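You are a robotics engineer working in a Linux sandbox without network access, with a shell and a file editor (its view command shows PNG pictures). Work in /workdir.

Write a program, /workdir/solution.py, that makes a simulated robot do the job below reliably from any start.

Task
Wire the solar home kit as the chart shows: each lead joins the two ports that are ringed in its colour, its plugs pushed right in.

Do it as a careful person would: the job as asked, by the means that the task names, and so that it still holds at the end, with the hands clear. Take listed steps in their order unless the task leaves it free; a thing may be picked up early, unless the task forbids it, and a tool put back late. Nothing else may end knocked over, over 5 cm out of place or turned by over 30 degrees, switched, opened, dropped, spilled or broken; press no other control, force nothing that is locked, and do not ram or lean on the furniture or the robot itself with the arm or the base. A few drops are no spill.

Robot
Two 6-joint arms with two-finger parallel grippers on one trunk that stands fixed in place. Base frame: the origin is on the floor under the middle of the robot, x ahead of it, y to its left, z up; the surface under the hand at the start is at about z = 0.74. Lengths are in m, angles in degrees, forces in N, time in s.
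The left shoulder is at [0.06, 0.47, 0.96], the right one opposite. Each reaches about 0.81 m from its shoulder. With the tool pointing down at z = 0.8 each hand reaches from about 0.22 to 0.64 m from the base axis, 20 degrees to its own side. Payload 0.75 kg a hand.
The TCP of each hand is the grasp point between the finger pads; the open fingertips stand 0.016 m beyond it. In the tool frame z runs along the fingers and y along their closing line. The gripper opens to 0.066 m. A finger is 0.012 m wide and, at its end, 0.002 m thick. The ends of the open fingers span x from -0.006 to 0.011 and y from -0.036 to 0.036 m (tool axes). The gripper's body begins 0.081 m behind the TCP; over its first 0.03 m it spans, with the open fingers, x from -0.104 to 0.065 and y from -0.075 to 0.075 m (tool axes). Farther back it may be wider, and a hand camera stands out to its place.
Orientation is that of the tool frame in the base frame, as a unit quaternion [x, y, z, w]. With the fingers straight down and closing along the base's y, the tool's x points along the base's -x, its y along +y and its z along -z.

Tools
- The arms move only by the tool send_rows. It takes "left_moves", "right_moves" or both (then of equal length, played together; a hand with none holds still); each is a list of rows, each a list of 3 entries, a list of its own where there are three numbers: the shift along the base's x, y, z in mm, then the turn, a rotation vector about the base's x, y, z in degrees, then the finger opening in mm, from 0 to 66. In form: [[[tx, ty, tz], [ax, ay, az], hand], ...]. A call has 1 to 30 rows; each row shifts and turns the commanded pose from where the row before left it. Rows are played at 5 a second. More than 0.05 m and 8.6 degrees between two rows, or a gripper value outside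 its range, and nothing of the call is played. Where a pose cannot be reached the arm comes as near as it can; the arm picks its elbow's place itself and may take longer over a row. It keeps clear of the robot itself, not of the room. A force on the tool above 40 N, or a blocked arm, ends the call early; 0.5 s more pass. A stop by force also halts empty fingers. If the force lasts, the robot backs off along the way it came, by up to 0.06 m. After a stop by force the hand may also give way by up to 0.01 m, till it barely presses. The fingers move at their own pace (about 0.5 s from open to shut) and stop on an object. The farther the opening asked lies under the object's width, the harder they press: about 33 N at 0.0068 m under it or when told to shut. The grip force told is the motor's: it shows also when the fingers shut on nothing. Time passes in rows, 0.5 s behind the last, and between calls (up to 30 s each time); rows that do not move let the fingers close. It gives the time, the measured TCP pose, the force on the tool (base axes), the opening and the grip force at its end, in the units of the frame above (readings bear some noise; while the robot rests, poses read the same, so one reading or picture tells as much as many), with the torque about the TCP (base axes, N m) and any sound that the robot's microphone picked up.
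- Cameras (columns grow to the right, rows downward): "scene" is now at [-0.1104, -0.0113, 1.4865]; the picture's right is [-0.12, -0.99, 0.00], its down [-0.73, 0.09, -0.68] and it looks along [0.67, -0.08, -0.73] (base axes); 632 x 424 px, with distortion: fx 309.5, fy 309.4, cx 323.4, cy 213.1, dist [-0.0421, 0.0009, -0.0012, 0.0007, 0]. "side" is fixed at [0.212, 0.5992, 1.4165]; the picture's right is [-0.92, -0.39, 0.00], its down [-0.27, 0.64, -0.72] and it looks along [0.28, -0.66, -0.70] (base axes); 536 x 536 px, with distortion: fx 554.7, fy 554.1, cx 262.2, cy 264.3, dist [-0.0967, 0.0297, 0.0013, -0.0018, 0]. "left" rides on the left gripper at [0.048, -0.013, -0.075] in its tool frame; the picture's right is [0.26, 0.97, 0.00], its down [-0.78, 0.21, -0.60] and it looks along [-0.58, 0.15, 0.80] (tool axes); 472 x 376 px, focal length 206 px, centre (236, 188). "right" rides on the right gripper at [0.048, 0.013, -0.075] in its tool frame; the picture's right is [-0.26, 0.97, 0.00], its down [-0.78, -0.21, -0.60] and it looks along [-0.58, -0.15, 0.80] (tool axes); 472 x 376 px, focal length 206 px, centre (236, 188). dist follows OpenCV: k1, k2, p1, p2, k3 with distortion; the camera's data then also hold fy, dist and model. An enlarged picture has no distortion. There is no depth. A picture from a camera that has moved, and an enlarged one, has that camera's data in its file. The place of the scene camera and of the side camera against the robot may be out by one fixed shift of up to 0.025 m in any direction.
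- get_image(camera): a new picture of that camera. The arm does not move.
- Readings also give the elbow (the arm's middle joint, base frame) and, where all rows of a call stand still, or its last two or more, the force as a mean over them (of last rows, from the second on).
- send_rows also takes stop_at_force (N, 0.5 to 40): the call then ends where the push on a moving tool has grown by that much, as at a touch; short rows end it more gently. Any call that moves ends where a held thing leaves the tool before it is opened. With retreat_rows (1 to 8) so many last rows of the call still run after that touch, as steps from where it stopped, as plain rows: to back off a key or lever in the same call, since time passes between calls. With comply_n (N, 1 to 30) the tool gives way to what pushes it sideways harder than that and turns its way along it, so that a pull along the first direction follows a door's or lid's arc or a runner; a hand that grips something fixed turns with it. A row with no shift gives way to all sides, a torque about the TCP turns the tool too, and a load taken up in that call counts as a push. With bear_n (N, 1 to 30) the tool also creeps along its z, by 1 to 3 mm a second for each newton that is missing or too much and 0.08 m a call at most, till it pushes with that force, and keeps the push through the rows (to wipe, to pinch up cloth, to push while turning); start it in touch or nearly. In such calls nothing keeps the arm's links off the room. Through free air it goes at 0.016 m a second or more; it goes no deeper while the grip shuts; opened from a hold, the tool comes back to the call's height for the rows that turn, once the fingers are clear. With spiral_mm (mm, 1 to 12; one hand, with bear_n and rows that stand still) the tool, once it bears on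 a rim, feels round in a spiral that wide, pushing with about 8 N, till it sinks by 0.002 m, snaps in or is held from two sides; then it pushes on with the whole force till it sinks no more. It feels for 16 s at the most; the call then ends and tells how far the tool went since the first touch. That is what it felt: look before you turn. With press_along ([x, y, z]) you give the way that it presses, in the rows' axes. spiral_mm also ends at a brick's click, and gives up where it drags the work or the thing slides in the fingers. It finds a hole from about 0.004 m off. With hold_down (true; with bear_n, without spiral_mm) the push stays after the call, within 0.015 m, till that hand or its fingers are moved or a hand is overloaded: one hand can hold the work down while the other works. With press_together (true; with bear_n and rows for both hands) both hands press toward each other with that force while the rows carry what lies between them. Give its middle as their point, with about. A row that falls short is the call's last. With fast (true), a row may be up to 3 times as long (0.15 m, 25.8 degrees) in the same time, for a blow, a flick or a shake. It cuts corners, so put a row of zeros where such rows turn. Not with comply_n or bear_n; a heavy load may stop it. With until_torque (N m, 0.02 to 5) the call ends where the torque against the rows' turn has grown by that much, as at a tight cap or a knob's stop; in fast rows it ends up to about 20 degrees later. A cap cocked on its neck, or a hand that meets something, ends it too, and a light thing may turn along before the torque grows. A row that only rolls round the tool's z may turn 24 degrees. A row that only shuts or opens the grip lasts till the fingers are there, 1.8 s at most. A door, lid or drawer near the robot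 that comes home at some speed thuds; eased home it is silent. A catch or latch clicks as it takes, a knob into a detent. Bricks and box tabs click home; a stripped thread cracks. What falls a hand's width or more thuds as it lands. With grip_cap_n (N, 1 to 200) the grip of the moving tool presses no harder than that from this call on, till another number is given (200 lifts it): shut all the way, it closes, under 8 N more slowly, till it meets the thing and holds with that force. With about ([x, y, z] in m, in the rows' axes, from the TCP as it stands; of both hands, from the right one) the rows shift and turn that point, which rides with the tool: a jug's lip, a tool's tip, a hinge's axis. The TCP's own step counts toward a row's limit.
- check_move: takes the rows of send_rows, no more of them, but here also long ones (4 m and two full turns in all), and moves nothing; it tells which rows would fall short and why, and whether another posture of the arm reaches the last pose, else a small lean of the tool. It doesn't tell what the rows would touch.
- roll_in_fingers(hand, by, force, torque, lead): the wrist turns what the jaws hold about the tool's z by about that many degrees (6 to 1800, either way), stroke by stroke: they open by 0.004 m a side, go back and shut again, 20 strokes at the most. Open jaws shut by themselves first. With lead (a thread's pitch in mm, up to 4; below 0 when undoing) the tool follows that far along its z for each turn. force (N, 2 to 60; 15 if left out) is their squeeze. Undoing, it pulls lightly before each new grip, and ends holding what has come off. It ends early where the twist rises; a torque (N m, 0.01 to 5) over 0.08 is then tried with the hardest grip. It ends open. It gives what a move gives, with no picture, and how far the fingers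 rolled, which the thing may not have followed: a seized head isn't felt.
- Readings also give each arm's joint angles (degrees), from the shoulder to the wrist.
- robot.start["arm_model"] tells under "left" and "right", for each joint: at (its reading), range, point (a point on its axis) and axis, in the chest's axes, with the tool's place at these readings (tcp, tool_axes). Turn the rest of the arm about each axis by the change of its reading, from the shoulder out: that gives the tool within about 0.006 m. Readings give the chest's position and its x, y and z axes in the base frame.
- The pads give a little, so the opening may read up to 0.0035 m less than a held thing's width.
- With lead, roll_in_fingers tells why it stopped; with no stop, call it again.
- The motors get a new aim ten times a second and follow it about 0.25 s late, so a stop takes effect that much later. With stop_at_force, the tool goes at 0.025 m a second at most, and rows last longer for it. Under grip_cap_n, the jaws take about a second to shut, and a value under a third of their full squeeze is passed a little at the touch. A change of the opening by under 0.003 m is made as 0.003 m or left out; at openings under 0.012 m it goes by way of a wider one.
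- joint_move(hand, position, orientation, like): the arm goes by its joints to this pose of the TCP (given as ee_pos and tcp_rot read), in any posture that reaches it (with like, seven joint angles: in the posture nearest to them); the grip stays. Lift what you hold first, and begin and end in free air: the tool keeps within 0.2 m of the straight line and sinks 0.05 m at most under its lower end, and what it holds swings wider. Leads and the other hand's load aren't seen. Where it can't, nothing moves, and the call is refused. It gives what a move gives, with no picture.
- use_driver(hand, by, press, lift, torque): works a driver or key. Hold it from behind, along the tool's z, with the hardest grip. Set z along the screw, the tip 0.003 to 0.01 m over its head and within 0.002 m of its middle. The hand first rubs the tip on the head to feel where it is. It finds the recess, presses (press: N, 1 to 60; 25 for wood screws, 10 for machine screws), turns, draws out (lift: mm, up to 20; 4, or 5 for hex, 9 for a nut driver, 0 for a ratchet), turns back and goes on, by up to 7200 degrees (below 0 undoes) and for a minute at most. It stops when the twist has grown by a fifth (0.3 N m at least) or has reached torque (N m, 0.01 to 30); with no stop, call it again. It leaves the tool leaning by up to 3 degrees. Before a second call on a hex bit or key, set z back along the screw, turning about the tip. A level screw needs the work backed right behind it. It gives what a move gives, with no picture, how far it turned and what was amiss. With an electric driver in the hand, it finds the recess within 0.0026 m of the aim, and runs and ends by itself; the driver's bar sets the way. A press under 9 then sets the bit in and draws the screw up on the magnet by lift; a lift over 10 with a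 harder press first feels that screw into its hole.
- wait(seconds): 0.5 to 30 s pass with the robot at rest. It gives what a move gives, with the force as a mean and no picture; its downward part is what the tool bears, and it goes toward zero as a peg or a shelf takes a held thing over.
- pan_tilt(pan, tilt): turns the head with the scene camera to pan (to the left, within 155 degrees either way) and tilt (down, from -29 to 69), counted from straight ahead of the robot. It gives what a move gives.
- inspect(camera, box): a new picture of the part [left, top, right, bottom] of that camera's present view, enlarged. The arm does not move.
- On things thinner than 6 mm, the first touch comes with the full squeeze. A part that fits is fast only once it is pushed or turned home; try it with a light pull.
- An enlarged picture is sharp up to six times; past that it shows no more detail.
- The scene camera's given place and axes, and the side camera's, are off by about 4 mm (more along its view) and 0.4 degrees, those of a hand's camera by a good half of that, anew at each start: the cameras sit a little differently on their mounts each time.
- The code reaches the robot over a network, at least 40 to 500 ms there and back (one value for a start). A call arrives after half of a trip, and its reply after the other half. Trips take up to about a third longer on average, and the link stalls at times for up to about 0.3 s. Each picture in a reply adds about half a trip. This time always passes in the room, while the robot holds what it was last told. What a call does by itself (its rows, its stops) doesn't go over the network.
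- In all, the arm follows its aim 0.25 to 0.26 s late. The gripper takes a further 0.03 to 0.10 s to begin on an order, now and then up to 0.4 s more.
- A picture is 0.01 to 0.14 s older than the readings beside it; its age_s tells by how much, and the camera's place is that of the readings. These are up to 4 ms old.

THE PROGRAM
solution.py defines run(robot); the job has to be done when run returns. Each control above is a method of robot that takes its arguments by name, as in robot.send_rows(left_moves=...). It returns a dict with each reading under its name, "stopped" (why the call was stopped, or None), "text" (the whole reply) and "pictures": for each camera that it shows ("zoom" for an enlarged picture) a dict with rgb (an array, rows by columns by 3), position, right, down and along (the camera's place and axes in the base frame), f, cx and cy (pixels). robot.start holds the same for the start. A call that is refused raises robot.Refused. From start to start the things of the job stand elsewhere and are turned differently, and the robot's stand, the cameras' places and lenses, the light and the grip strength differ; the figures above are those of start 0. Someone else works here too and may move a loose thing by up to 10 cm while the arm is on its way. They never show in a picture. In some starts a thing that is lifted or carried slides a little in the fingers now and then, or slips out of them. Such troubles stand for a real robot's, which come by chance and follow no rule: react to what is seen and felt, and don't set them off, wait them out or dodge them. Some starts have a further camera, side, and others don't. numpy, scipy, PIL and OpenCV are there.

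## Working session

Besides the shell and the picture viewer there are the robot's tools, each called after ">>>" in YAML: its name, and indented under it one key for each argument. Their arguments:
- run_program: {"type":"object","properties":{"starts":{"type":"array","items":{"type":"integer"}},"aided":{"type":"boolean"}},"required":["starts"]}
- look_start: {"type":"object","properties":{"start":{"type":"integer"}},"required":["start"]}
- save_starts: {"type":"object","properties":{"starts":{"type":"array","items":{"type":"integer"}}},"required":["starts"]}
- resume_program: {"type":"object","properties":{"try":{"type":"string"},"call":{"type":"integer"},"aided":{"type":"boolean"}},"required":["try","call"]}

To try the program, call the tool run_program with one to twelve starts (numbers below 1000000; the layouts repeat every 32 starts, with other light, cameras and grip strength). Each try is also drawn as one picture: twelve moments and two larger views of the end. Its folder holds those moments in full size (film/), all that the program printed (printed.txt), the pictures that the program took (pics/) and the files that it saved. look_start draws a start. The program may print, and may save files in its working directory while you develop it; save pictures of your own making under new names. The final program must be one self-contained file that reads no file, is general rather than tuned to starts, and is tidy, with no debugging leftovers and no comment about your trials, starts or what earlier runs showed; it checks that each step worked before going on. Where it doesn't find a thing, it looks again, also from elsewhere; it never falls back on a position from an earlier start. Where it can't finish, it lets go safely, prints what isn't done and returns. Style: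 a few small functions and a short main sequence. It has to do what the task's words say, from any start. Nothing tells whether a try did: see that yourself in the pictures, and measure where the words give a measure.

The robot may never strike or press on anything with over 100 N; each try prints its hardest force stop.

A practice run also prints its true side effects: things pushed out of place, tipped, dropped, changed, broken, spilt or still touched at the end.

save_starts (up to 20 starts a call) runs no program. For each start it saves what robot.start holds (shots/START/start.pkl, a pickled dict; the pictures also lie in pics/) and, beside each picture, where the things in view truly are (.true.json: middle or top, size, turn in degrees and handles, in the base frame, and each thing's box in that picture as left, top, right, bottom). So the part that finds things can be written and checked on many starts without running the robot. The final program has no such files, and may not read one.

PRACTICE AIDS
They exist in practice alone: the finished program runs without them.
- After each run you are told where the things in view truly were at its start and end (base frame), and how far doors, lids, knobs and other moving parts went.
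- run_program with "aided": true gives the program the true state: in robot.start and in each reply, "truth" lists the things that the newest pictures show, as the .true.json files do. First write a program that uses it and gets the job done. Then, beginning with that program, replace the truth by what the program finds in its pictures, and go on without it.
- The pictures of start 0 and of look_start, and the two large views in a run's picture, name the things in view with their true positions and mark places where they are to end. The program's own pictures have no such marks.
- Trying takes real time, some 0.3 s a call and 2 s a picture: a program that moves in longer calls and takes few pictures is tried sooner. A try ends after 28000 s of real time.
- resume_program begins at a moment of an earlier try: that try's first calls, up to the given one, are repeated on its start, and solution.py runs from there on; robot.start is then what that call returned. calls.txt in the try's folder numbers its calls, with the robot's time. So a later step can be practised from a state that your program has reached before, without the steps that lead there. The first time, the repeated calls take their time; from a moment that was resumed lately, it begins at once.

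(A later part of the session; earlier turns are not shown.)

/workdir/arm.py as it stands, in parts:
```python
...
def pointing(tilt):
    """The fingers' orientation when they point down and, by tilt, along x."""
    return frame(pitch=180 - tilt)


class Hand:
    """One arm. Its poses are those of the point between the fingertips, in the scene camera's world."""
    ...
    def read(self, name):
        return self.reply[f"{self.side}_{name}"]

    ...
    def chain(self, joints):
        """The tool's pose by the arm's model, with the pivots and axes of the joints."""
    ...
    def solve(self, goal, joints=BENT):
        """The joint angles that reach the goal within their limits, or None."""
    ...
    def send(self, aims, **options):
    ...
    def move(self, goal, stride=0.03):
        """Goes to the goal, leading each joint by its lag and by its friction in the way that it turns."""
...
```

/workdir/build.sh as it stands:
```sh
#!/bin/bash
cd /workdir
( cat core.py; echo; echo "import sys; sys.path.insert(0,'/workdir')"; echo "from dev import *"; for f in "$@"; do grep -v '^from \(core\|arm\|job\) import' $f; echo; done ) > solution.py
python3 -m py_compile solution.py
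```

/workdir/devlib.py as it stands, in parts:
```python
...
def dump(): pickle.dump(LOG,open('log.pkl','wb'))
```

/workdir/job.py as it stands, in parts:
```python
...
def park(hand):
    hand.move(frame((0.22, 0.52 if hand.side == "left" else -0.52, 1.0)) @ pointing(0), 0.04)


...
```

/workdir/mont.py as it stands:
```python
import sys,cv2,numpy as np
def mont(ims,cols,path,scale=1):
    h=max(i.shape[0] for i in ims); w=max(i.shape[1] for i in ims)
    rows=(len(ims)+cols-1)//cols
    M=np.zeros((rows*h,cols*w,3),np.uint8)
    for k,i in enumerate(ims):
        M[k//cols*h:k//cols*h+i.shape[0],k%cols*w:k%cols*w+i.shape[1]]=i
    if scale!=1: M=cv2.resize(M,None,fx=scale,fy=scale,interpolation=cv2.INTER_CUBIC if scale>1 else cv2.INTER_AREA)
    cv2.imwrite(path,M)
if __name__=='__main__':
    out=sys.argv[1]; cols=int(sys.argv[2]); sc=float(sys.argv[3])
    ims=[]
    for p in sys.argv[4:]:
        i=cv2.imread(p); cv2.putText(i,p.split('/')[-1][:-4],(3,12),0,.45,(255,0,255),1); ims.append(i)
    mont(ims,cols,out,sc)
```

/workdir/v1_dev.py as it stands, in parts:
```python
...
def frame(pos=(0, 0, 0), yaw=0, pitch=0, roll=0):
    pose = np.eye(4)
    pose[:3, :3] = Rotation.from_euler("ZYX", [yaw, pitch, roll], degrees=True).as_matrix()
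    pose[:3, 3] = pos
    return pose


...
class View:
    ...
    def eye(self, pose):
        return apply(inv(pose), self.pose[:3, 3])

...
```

View /workdir/v/a.png

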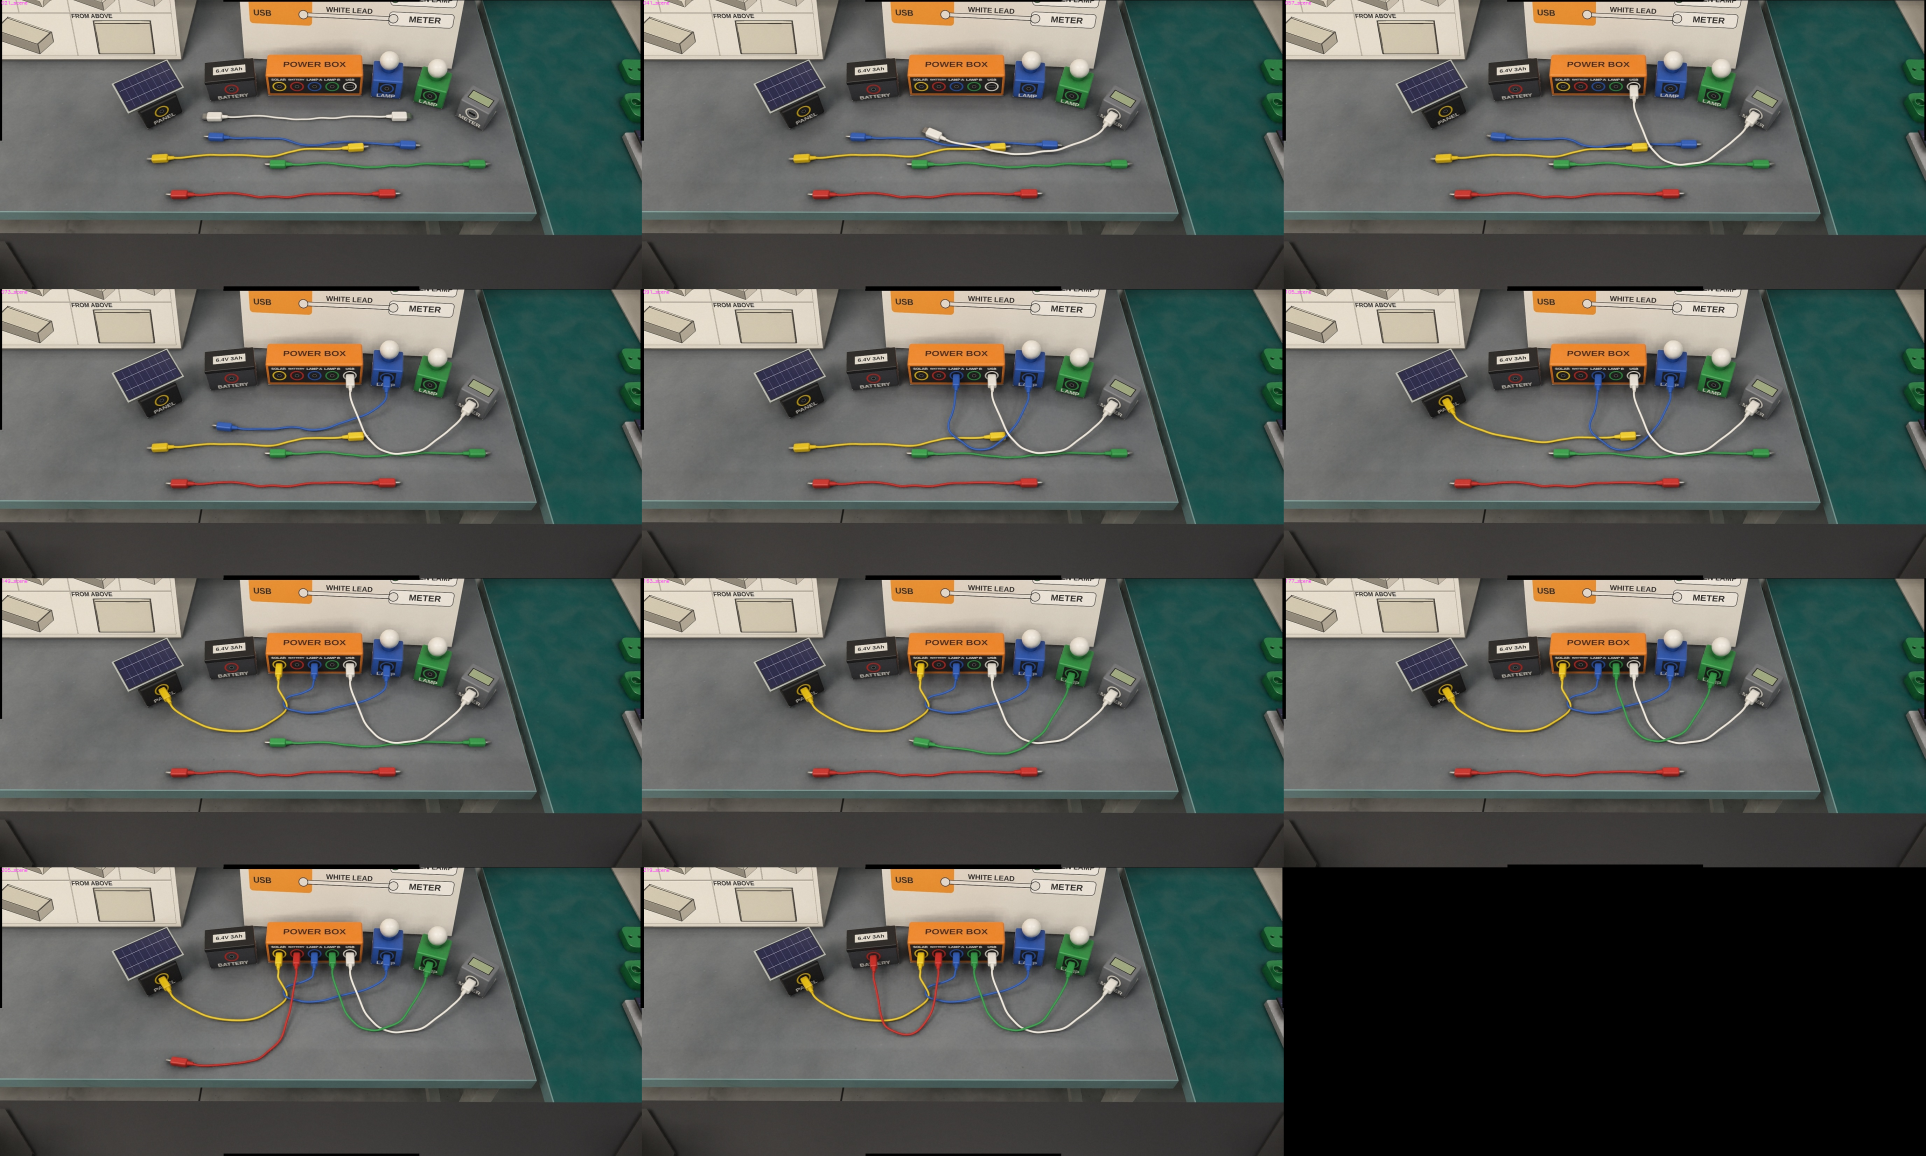

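```bash
cd /workdir && awk '/^JOB/{n++} n==1||n==6||n==9' runs/016_start0/dev.txt | grep '^JOB\|gap\|push\|_port\|_held' | sed 's/score=[^ ]* //; s/  */ /g' | awk '/_held/{h=$0; next} /_port/{p=$0; next} /gap/{print $0" || "substr(h,1,3) substr(h,9)" || "substr(p,10,32); next} {print}' | cut -c1-170
```

```text
JOB ('white', -1) right 20 0 0 t 56.5
 gap 24 [-25.3 -0. -2.9 -0.2 0.2 0.2] || 027 seen=0.85 at=[ 0.1 -0. -0.1 0. -0. -0.1] || seen=0.82 at=[ 1. -2. -0. 0. -0.
 gap 14 [-14.3 1.4 0.7 0.1 0.1 0.1] || 029 seen=0.85 at=[-0.1 0. 0. -0. 0. 0.1] || seen=0.72 at=[ 0.3 0.3 -0.2 -0. 
 gap 7 [-6.2 0.1 -0.8 0.2 -0.2 -0.2] || 031 seen=0.85 at=[ 0. -0. -0.1 0. -0. -0.1] || seen=0.57 at=[ 0.2 -0.1 0.4 -0. 
 gap 3 [-5.7 -1.6 -0.9 -0.2 0.2 -0.1] || 033 seen=0.85 at=[-0. 0. 0. 0. -0.1 0.1] || seen=0.51 at=[ 0.6 0.3 -0.2 -0. 
 gap 2.5 [-2.4 0.9 1.4 -0.3 -0. 0.3] || 035 seen=0.85 at=[-0. 0. 0. 0. 0.1 0. ] || seen=0.46 at=[ 0.5 -0.8 -0.6 -0.
 gap 2 [-2.7 -1. -0.1 -0.1 0. -0. ] || 037 seen=0.85 at=[ 0. -0. 0. 0. -0. -0.1] || seen=0.47 at=[ 1.1 0.3 -0. -0. -
 gap 2 [-0.7 2.3 0. 0.2 -0.1 -0. ] || 039 seen=0.82 at=[-0. 0. 0. 0. 0. 0.] || seen=0.49 at=[-1.2 0. 0.1 0. -0.
 push 0 [-0.2 1.4 -0.7 0.2 -0. 0.1] [2.4, 1.8, -1.0] False
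 push 3 [ 0.8 1.7 -0.3 0.2 -0.3 0.3] [-1.0, 3.6, 0.2] False
 push 6 [ 2.7 0.6 -0.4 -0.2 -0.3 0.7] [-3.4, 5.2, 1.8] False
 push 9 [ 2.8 0.8 -0.3 -0.1 -0.1 0.5] [-4.9, 7.5, 2.3] False
 push 12 [ 4.2 0.5 -0.3 0. -0.1 0.2] [-4.1, 11.1, -1.6] False
 push 15 [ 4.1 0.9 -0.3 0.1 -0.1 0.3] [-5.5, 13.6, -3.6] False
 push 18 [ 4.8 0.7 -0.3 0. -0.1 0.4] [-7.3, 16.0, -2.6] False
 push 21 [ 4.8 0.8 -0.3 -0.1 -0.1 0.9] [-12.0, 15.6, -7.5] False
 push 24 [ 9.6 -0.1 0.7 0.4 -0.2 -0.2] [-1.5, -2.1, -1.3] True
JOB ('yellow', -1) left 20 0 0 t 285.2
 gap 24 [-23.9 -0.5 -1.9 -0.2 8.9 -0.2] || 111 seen=0.76 at=[-0.3 -0.1 -1.1 0. 9. -0.3] || seen=0.64 at=[ 0.2 0.7 -0.9 0. -
 gap 14 [-14.5 1.5 -2.1 0.3 -0.5 -0. ] || 113 seen=0.76 at=[-0. -0. 0.2 0. -0.8 -0.2] || seen=0.55 at=[-0.5 0.7 -0.3 0. 0
 gap 7 [-8.3 -0.9 1.6 -0.2 -0.6 0. ] || 115 seen=0.73 at=[-0.1 -0. 0.1 0. -0.2 0.1] || seen=0.47 at=[ 1. 0.1 0.4 0. -0.
 gap 3 [-3.1 -0.4 0.6 0.1 0.4 0. ] || 117 seen=0.72 at=[-0.1 -0. 0.1 0. 0.4 0. ] || seen=0.45 at=[ 0.1 -0.1 -0.2 0. 
 gap 2.5 [-2.5 0.8 -0.8 0.2 0. 0. ] || 119 seen=0.71 at=[ 0. 0. -0. 0. -0.2 0.1] || seen=0.44 at=[ 0. 0.2 -0.1 -0. 0
 gap 2 [-0.8 -2.1 2.1 -0.8 -0.4 -0.1] || 121 seen=0.73 at=[-0. -0. 0. 0. 0.2 -0. ] || seen=0.39 at=[ 0.1 -0.4 0.3 0. 0
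 gap 2 [-1.8 0. 1.9 -0. -0.4 -0. ] || 123 seen=0.71 at=[ 0. -0. -0. 0. -0. -0.] || seen=0.41 at=[ 0.2 0.1 -0.8 0. 0
 push 0 [-3.4 0.3 -3.8 0.8 0.6 -0.4] [-3.1, 3.1, 1.1] False
 push 3 [-0.9 2.3 -3.5 0.4 0.4 0.5] [0.4, -3.5, 0.7] False
 push 6 [-0.7 1.9 -3.4 0.4 0.4 0.3] [-9.2, 4.7, -0.2] False
 push 9 [-0.7 1.6 -3.4 0.1 0.4 0.6] [-8.5, -1.5, 2.0] False
 push 12 [-0.6 1.2 -4.1 0.1 0.3 0.3] [-6.8, -5.7, -0.1] False
 gap 8 [-9.9 4.2 -2.7 0.8 0.6 0.2] || 125 seen=0.73 at=[ 0.1 0. -0.1 -0. -0. 0.3] || seen=0.49 at=[ 0.2 -0.1 0.2 0. 0
 gap 5 [-4.7 -1.2 1.4 -0.2 0. 0.2] || 127 seen=0.72 at=[ 0. -0. 0. -0. -0.1 -0.1] || seen=0.41 at=[-0.7 0.2 -0.6 0. 0
 gap 3 [-1.2 -0.4 -0.7 -0.2 -0.1 -0.4] || 129 seen=0.72 at=[-0.1 -0. 0. 0. 0. -0. ] || seen=0.41 at=[ 0.3 -0.3 0.6 -0. 
 gap 2.5 [-1.9 -0.9 -0.4 0.1 -0.1 0.4] || 131 seen=0.72 at=[ 0. 0. -0. 0. 0.1 0. ] || seen=0.40 at=[-0.3 0.4 0.2 0. 0.
 gap 2 [-3.2 1.4 -2.2 0.3 -0. 0. ] || 133 seen=0.71 at=[ 0. 0. -0. 0. -0.3 0.1] || seen=0.45 at=[ 0.3 0.1 -0.5 -0. 
 gap 2 [-3.6 0.1 -0.4 -0.1 0.2 0. ] || 135 seen=0.72 at=[-0. -0. 0. 0. 0.2 0. ] || seen=0.45 at=[ 0.5 -0.7 0.2 -0. 
 push 0 [-1.8 -0.2 1.3 -0.2 0.1 0.2] [-0.1, -0.7, -4.5] False
 push 3 [-1.5 -0.2 2.1 -0. 0.1 -0. ] [-3.5, 0.9, -7.0] False
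 push 6 [-0.7 0.3 2.2 -0.1 0. 0.1] [-4.4, -1.6, -6.6] False
 push 9 [ 0.3 0.4 2.4 -0.3 -0.1 0.2] [-6.2, -2.3, -7.2] False
 push 12 [ 0.7 0.2 2.6 -0.3 -0.2 0.1] [-14.7, 2.7, -7.5] False
 gap 8 [-7.1 -0.1 0.5 0.2 1.4 -0. ] || 137 seen=0.73 at=[-0.1 0. -0.1 0. 1.2 0.1] || seen=0.46 at=[-0.3 0.1 -0. -0. 0
 gap 5 [-5.4 -0.4 1.1 -0.1 -0. 0. ] || 139 seen=0.71 at=[-0.1 -0. 0.1 -0. 0.3 0. ] || seen=0.45 at=[0.4 0.2 0.4 0. 0. 
 gap 3 [-3. 1.1 1.4 -0.1 0.1 0.1] || 141 seen=0.70 at=[-0.1 -0. 0. 0. 0.2 0.1] || seen=0.39 at=[-0. 0.1 -0.6 0. 0.
 gap 2.5 [-1.8 -1.6 -1.1 -0.1 0.2 -0.2] || 143 seen=0.72 at=[-0.1 -0.1 0. 0. 0.3 -0.1] || seen=0.39 at=[-0.2 0.2 0.4 0. 0.
 gap 2 [-4. 1.2 -2.5 -0. 0. 0.1] || 145 seen=0.72 at=[-0.1 0. 0.1 0. 0. 0.2] || seen=0.45 at=[ 0.4 -0.6 0.1 0. 0
 gap 2 [-2.9 0.4 -0.2 0. 0.5 -0.2] || 147 seen=0.72 at=[ 0. -0. -0. 0. 0.1 -0. ] || seen=0.41 at=[ 0.1 0.1 -0. 0. 0.
 push 0 [-1.6 -0.3 1.3 0.1 -0.3 0.5] [-4.0, 3.2, 1.4] False
 push 3 [-0.2 0.1 0.5 0.2 -0.3 -0.1] [-7.2, 2.8, 2.4] False
 push 6 [ 0.8 -0.8 1.3 -0.2 -0.3 -0. ] [-11.7, 3.9, 2.2] False
 push 9 [ 2.7 -0.2 0.9 -0.3 -0.3 0.1] [-13.1, 5.3, 1.1] False
 push 12 [ 3.8 -0.3 0.9 -0.2 0.2 0.3] [-20.9, 8.7, 4.2] False
 push 15 [ 8.5 -0. 1. -0. -0.1 0.1] [-19.6, 4.3, 0.9] True
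JOB ('red', -1) left 20 0 0 t 354.6
 gap 24 [-24.6 -4. 3.6 -0.5 -0.4 -0.2] || 183 seen=0.78 at=[-0.1 -0. 0.1 -0. 0. -0. ] || seen=0.69 at=[ 0.5 1.2 -0.1 0. -
 gap 14 [-13.9 -0.9 -0.2 -0.1 -0.2 -0.1] || 185 seen=0.69 at=[-0.1 -0. 0.2 -0. -0.5 0.1] || seen=0.55 at=[-0.1 0.1 -0.7 0. 0
 gap 7 [-9.1 -0.7 -0.5 0.1 -1.3 -0.5] || 187 seen=0.69 at=[-0.1 -0.1 0.3 0. -1.4 -0.5] || seen=0.53 at=[ 0.2 0.2 0.1 -0. 0
 gap 3 [-2.6 -0.3 1.6 -0. 0.5 0.1] || 189 seen=0.72 at=[-0.2 -0. 0.1 -0. 0.5 -0.1] || seen=0.44 at=[-0.1 -0. -0.7 0. 0
 gap 2.5 [-3.1 0.2 -1. -0. 0.3 -0.2] || 191 seen=0.71 at=[-0.1 -0. 0.1 -0. 0. 0.1] || seen=0.44 at=[ 0.3 -0.2 -0.2 0. 
 gap 2 [-0.8 -0.2 0.9 -0.1 0.1 0.6] || 193 seen=0.71 at=[-0.1 -0. 0.1 -0. 0.5 0.1] || seen=0.39 at=[0.6 0.4 0.5 0. 0. 
 gap 2 [-2.7 0.6 -1.2 0.5 0.2 -0.5] || 195 seen=0.70 at=[-0.1 -0. 0.1 -0. 0.1 0.1] || seen=0.45 at=[-0. -0.3 0.3 -0. 0
 push 0 [-4. 0.5 -2. -0.1 0.1 0.4] [8.0, -7.6, -4.3] False
 push 3 [-1. 2.8 0.8 -0.3 -0.4 0.4] [6.3, -9.2, -3.7] False
 push 6 [-0.9 1.4 4.4 -0.1 -0. 0.2] [-10.0, 4.1, -2.6] False
 push 9 [-0.9 1.5 4.4 -0.3 -0. 0.5] [-14.7, 6.5, -0.5] False
 push 12 [-0.6 1. 4.8 -0.2 0. 0.4] [-21.5, 11.3, 0.0] False
 gap 8 [-9.8 1. -1.7 0.1 0.3 0.5] || 197 seen=0.70 at=[ 0.1 0. -0.2 -0. -0. 0.3] || seen=0.51 at=[-1.2 0.3 -0.7 -0. 
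 gap 5 [-3.3 -0.8 3.8 -0.4 -0.5 -0.2] || 199 seen=0.72 at=[-0.1 -0. 0.1 -0. -0.2 -0.1] || seen=0.35 at=[ 0.2 -0.1 -0. 0. 0
 gap 3 [-4. -1. -0.2 -0.1 -0. -0.3] || 201 seen=0.73 at=[-0. -0. 0. 0. -0.1 -0.1] || seen=0.44 at=[ 0.7 -0.1 1.1 0. 0
 gap 2.5 [-2.7 0.2 -0.1 0.1 0.1 -0.1] || 203 seen=0.72 at=[ 0. -0. -0. 0. 0.1 -0. ] || seen=0.42 at=[ 0.1 0.1 -0.6 0. 0
 push 0 [-1.8 0.7 -0. -0.1 0. 0.3] [-4.0, 5.7, 1.3] False
 push 3 [-1.3 1.8 -1.1 -0. 0.1 0.5] [-7.1, 3.6, 1.9] False
 push 6 [ 0.3 -0.4 0.6 -0. -0.3 0.2] [-9.9, 6.0, -0.3] False
 push 9 [ 1.6 -0.4 0.7 0.1 -0.4 -0.2] [-11.0, 3.5, 0.6] False
 push 12 [ 4. -0.2 0.7 -0.1 -0.2 -0. ] [-15.8, 5.5, 0.0] False
 push 15 [ 7.4 -0.3 1. -0.2 -0. 0.2] [-14.3, 1.3, -1.7] True
```

```bash
cd /workdir && cat > exp.py <<'E'
def run(robot):
    h=Hand(robot,'left'); park(Hand(robot,'right')); h.move(frame((.44,.05,.82))@pointing(20)); D=[]; rng=np.random.default_rng(0)
    def rec(tag):
        D.append((tag,h.aim.copy(),h.joints,np.array(h.read('ee_pos')),np.array(h.read('tcp_rot')),np.r_[h.read('contact_force'),h.read('moment')]))
    rec('0'); a0=h.aim.copy()
    for sg,n in ((1,30),(-1,45),(1,30)):
        for k in range(n):
            h.send([h.aim+sg*np.array([.04,.08,-.06,.05,.05,.05])]*2); rec('ramp')
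    for k in range(90):
        h.send([a0+rng.uniform(-1,1,6)*[.6,1.6,1,.7,.7,.7]]*2); rec('rand')
        if k%10==0:
            h.send([h.aim]*5); rec('still')
    pickle.dump((robot.start,D),open('id.pkl','wb')); print(h.reply['text']); p=robot.get_image(camera='left')['pictures']['left']; print({k:v for k,v in p.items() if k!='rgb'})
E
sed '/^def run(robot)/,$d' job.py > job_norun.py; ./build.sh arm.py job_norun.py exp.py
```

```text
(no output)
```

>>> run_program:
  starts: [0]

```text
start 0: the program ran to its end; ended at 213 s after 207 calls; force stops 0; side effects: none; picture: runs/017_start0/film.png
truly, at the start (base frame, m): yellow test lead middle [0.37, 0.114, 0.743]; yellow plug middle [0.358, 0.284, 0.746], turned 4.0 degrees; yellow plug middle [0.382, -0.056, 0.746], turned -176.0 degrees; red test lead middle [0.289, 0.067, 0.743]; red plug middle [0.287, 0.237, 0.746], turned 0.0 degrees; red plug middle [0.289, -0.104, 0.746], turned -180.0 degrees; blue test lead middle [0.396, 0.022, 0.743]; blue plug middle [0.404, 0.193, 0.746], turned -3.0 degrees; blue plug middle [0.387, -0.148, 0.746], turned 177.0 degrees; green test lead middle [0.347, -0.092, 0.743]; green plug middle [0.346, 0.079, 0.746], turned 0.0 degrees; green plug middle [0.347, -0.263, 0.746], turned -180.0 degrees; white test lead middle [0.451, 0.032, 0.743]; white plug middle [0.45, 0.202, 0.746], turned 0.0 degrees; white plug middle [0.451, -0.139, 0.746], turned -180.0 degrees; wiring chart middle [0.667, -0.051, 0.904], turned -94.0 degrees
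truly, at the end (base frame, m): yellow test lead middle [0.37, 0.114, 0.743]; yellow plug middle [0.358, 0.284, 0.746], turned 4.0 degrees; yellow plug middle [0.382, -0.056, 0.746], turned -176.0 degrees; red test lead middle [0.289, 0.067, 0.743]; red plug middle [0.287, 0.237, 0.746], turned 0.0 degrees; red plug middle [0.289, -0.104, 0.746], turned -180.0 degrees; blue test lead middle [0.396, 0.022, 0.743]; blue plug middle [0.404, 0.193, 0.746], turned -3.0 degrees; blue plug middle [0.387, -0.148, 0.746], turned 177.0 degrees; green test lead middle [0.347, -0.092, 0.743]; green plug middle [0.346, 0.079, 0.746], turned 0.0 degrees; green plug middle [0.347, -0.263, 0.746], turned -180.0 degrees; white test lead middle [0.451, 0.032, 0.743]; white plug middle [0.45, 0.202, 0.746], turned 0.0 degrees; white plug middle [0.451, -0.139, 0.746], turned -180.0 degrees; wiring chart middle [0.667, -0.051, 0.904], turned -94.0 degrees
time_s: 212.8
left_ee_pos: [0.4379, 0.053, 0.8273]
left_tcp_rot: [-0.005, 0.985, -0.002, 0.173]
left_contact_force: [3.0, -3.3, -1.2]
left_moment: [0.12, 0.15, 0.1]
left_opening: 0.066
left_grasp_force: 0.0
left_joint angles: [53.3, 42.5, 0.0, 72.2, -19.4, 54.5, 63.7]
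left_elbow: [0.2071, 0.272, 1.141]
right_ee_pos: [0.2198, -0.5191, 1.0171]
right_tcp_rot: [0.002, 1.0, 0.014, -0.008]
right_contact_force: [-0.5, -0.3, -0.1]
right_moment: [0.01, -0.03, -0.01]
right_opening: 0.066
right_grasp_force: 0.0
right_joint angles: [-18.6, -35.8, 0.0, 129.9, 1.2, 87.3, -18.5]
right_elbow: [-0.0609, -0.429, 1.2378]
left joints allow a turn about the tool's z of: [240.0, -110.0]
chest position: [0.0001, -0.0, 0.96]
chest axes: [[1.0, 0.0, 0.0], [0.0, 1.0, 0.0], [0.0, 0.0, 1.0]]
head pan, tilt: [-6.7, 47.3]
{'position': array([0.4, 0. , 0.9]), 'right': array([-0.2,  1. , -0.1]), 'down': array([0.5, 0.2, 0.8]), 'along': array([ 0.8,  0.2, -0.6]), 'f': 206.2, 'cx': 236.0, 'cy': 188.0, 'age_s': 0.021}
```

```bash
cd /workdir && cat > t9.py <<'E'
from arm import *
import pickle,types
import matplotlib
E
python3 t9.py 2>&1 | tail -1; cat > t9.py <<'E'
from arm import *
from mont import mont
import pickle,types
np.set_printoptions(precision=2,suppress=True,linewidth=190)
st,D=pickle.load(open('runs/017_start0/id.pkl','rb')); h=Hand(types.SimpleNamespace(start=st),'left')
def fuse(q,p):
    T,piv,ax=h.chain(q); J=np.radians(np.cross(ax,T[:3,3]-piv)).T
    return q+J.T@np.linalg.solve(J@J.T+(.1e-3/.03)**2*np.eye(3),p-T[:3,3])
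A=np.array([d[1] for d in D]); Q=np.array([d[2] for d in D]); F=np.array([fuse(d[2],d[3]) for d in D]); tag=np.array([d[0] for d in D])
E=np.array([d[3]-h.chain(d[2])[0][:3,3] for d in D]); print(E.mean(0)*1e3,E.std(0)*1e3)
def plot(x,ys,title):
    im=np.full((420,620,3),255,np.uint8); lo,hi=min(y.min() for y,c in ys),max(y.max() for y,c in ys)
    for y,c in ys:
        P=np.c_[10+600*(x-x.min())/np.ptp(x),410-390*(y-lo)/(hi-lo)].astype(int)
        cv2.polylines(im,[P],False,c,1)
        for p in P: cv2.circle(im,tuple(p),2,c,-1)
    cv2.putText(im,'%s x%.2f y%.2f'%(title,np.ptp(x),hi-lo),(5,14),0,.5,(0,0,0)); return im
r=tag=='ramp'
mont([plot(A[r,j],[(Q[r,j],(200,200,200)),(F[r,j],(0,0,255))],'j%d'%j) for j in range(6)],3,'v/a.png')
pickle.dump((A,Q,F,tag),open('id2.pkl','wb'))
i=np.where(tag=='still')[0]; print(F[i]-F[i-1])
E
python3 t9.py
```

```text
ModuleNotFoundError: No module named 'matplotlib'
[-0.06  0.02 -0.01] [0.29 0.28 0.34]
[[-0.02 -0.06 -0.05  0.    0.02  0.  ]
 [ 0.02 -0.03 -0.09  0.01  0.02  0.  ]
 [-0.05 -0.04 -0.02  0.01 -0.   -0.  ]
 [-0.   -0.02 -0.1  -0.    0.01  0.  ]
 [ 0.    0.02  0.03  0.    0.01  0.  ]
 [-0.    0.02  0.    0.   -0.01 -0.  ]
 [ 0.01  0.01 -0.09  0.    0.01  0.  ]
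 [ 0.01 -0.08 -0.   -0.1  -0.01  0.1 ]
 [ 0.   -0.02  0.02  0.   -0.08  0.  ]]
```

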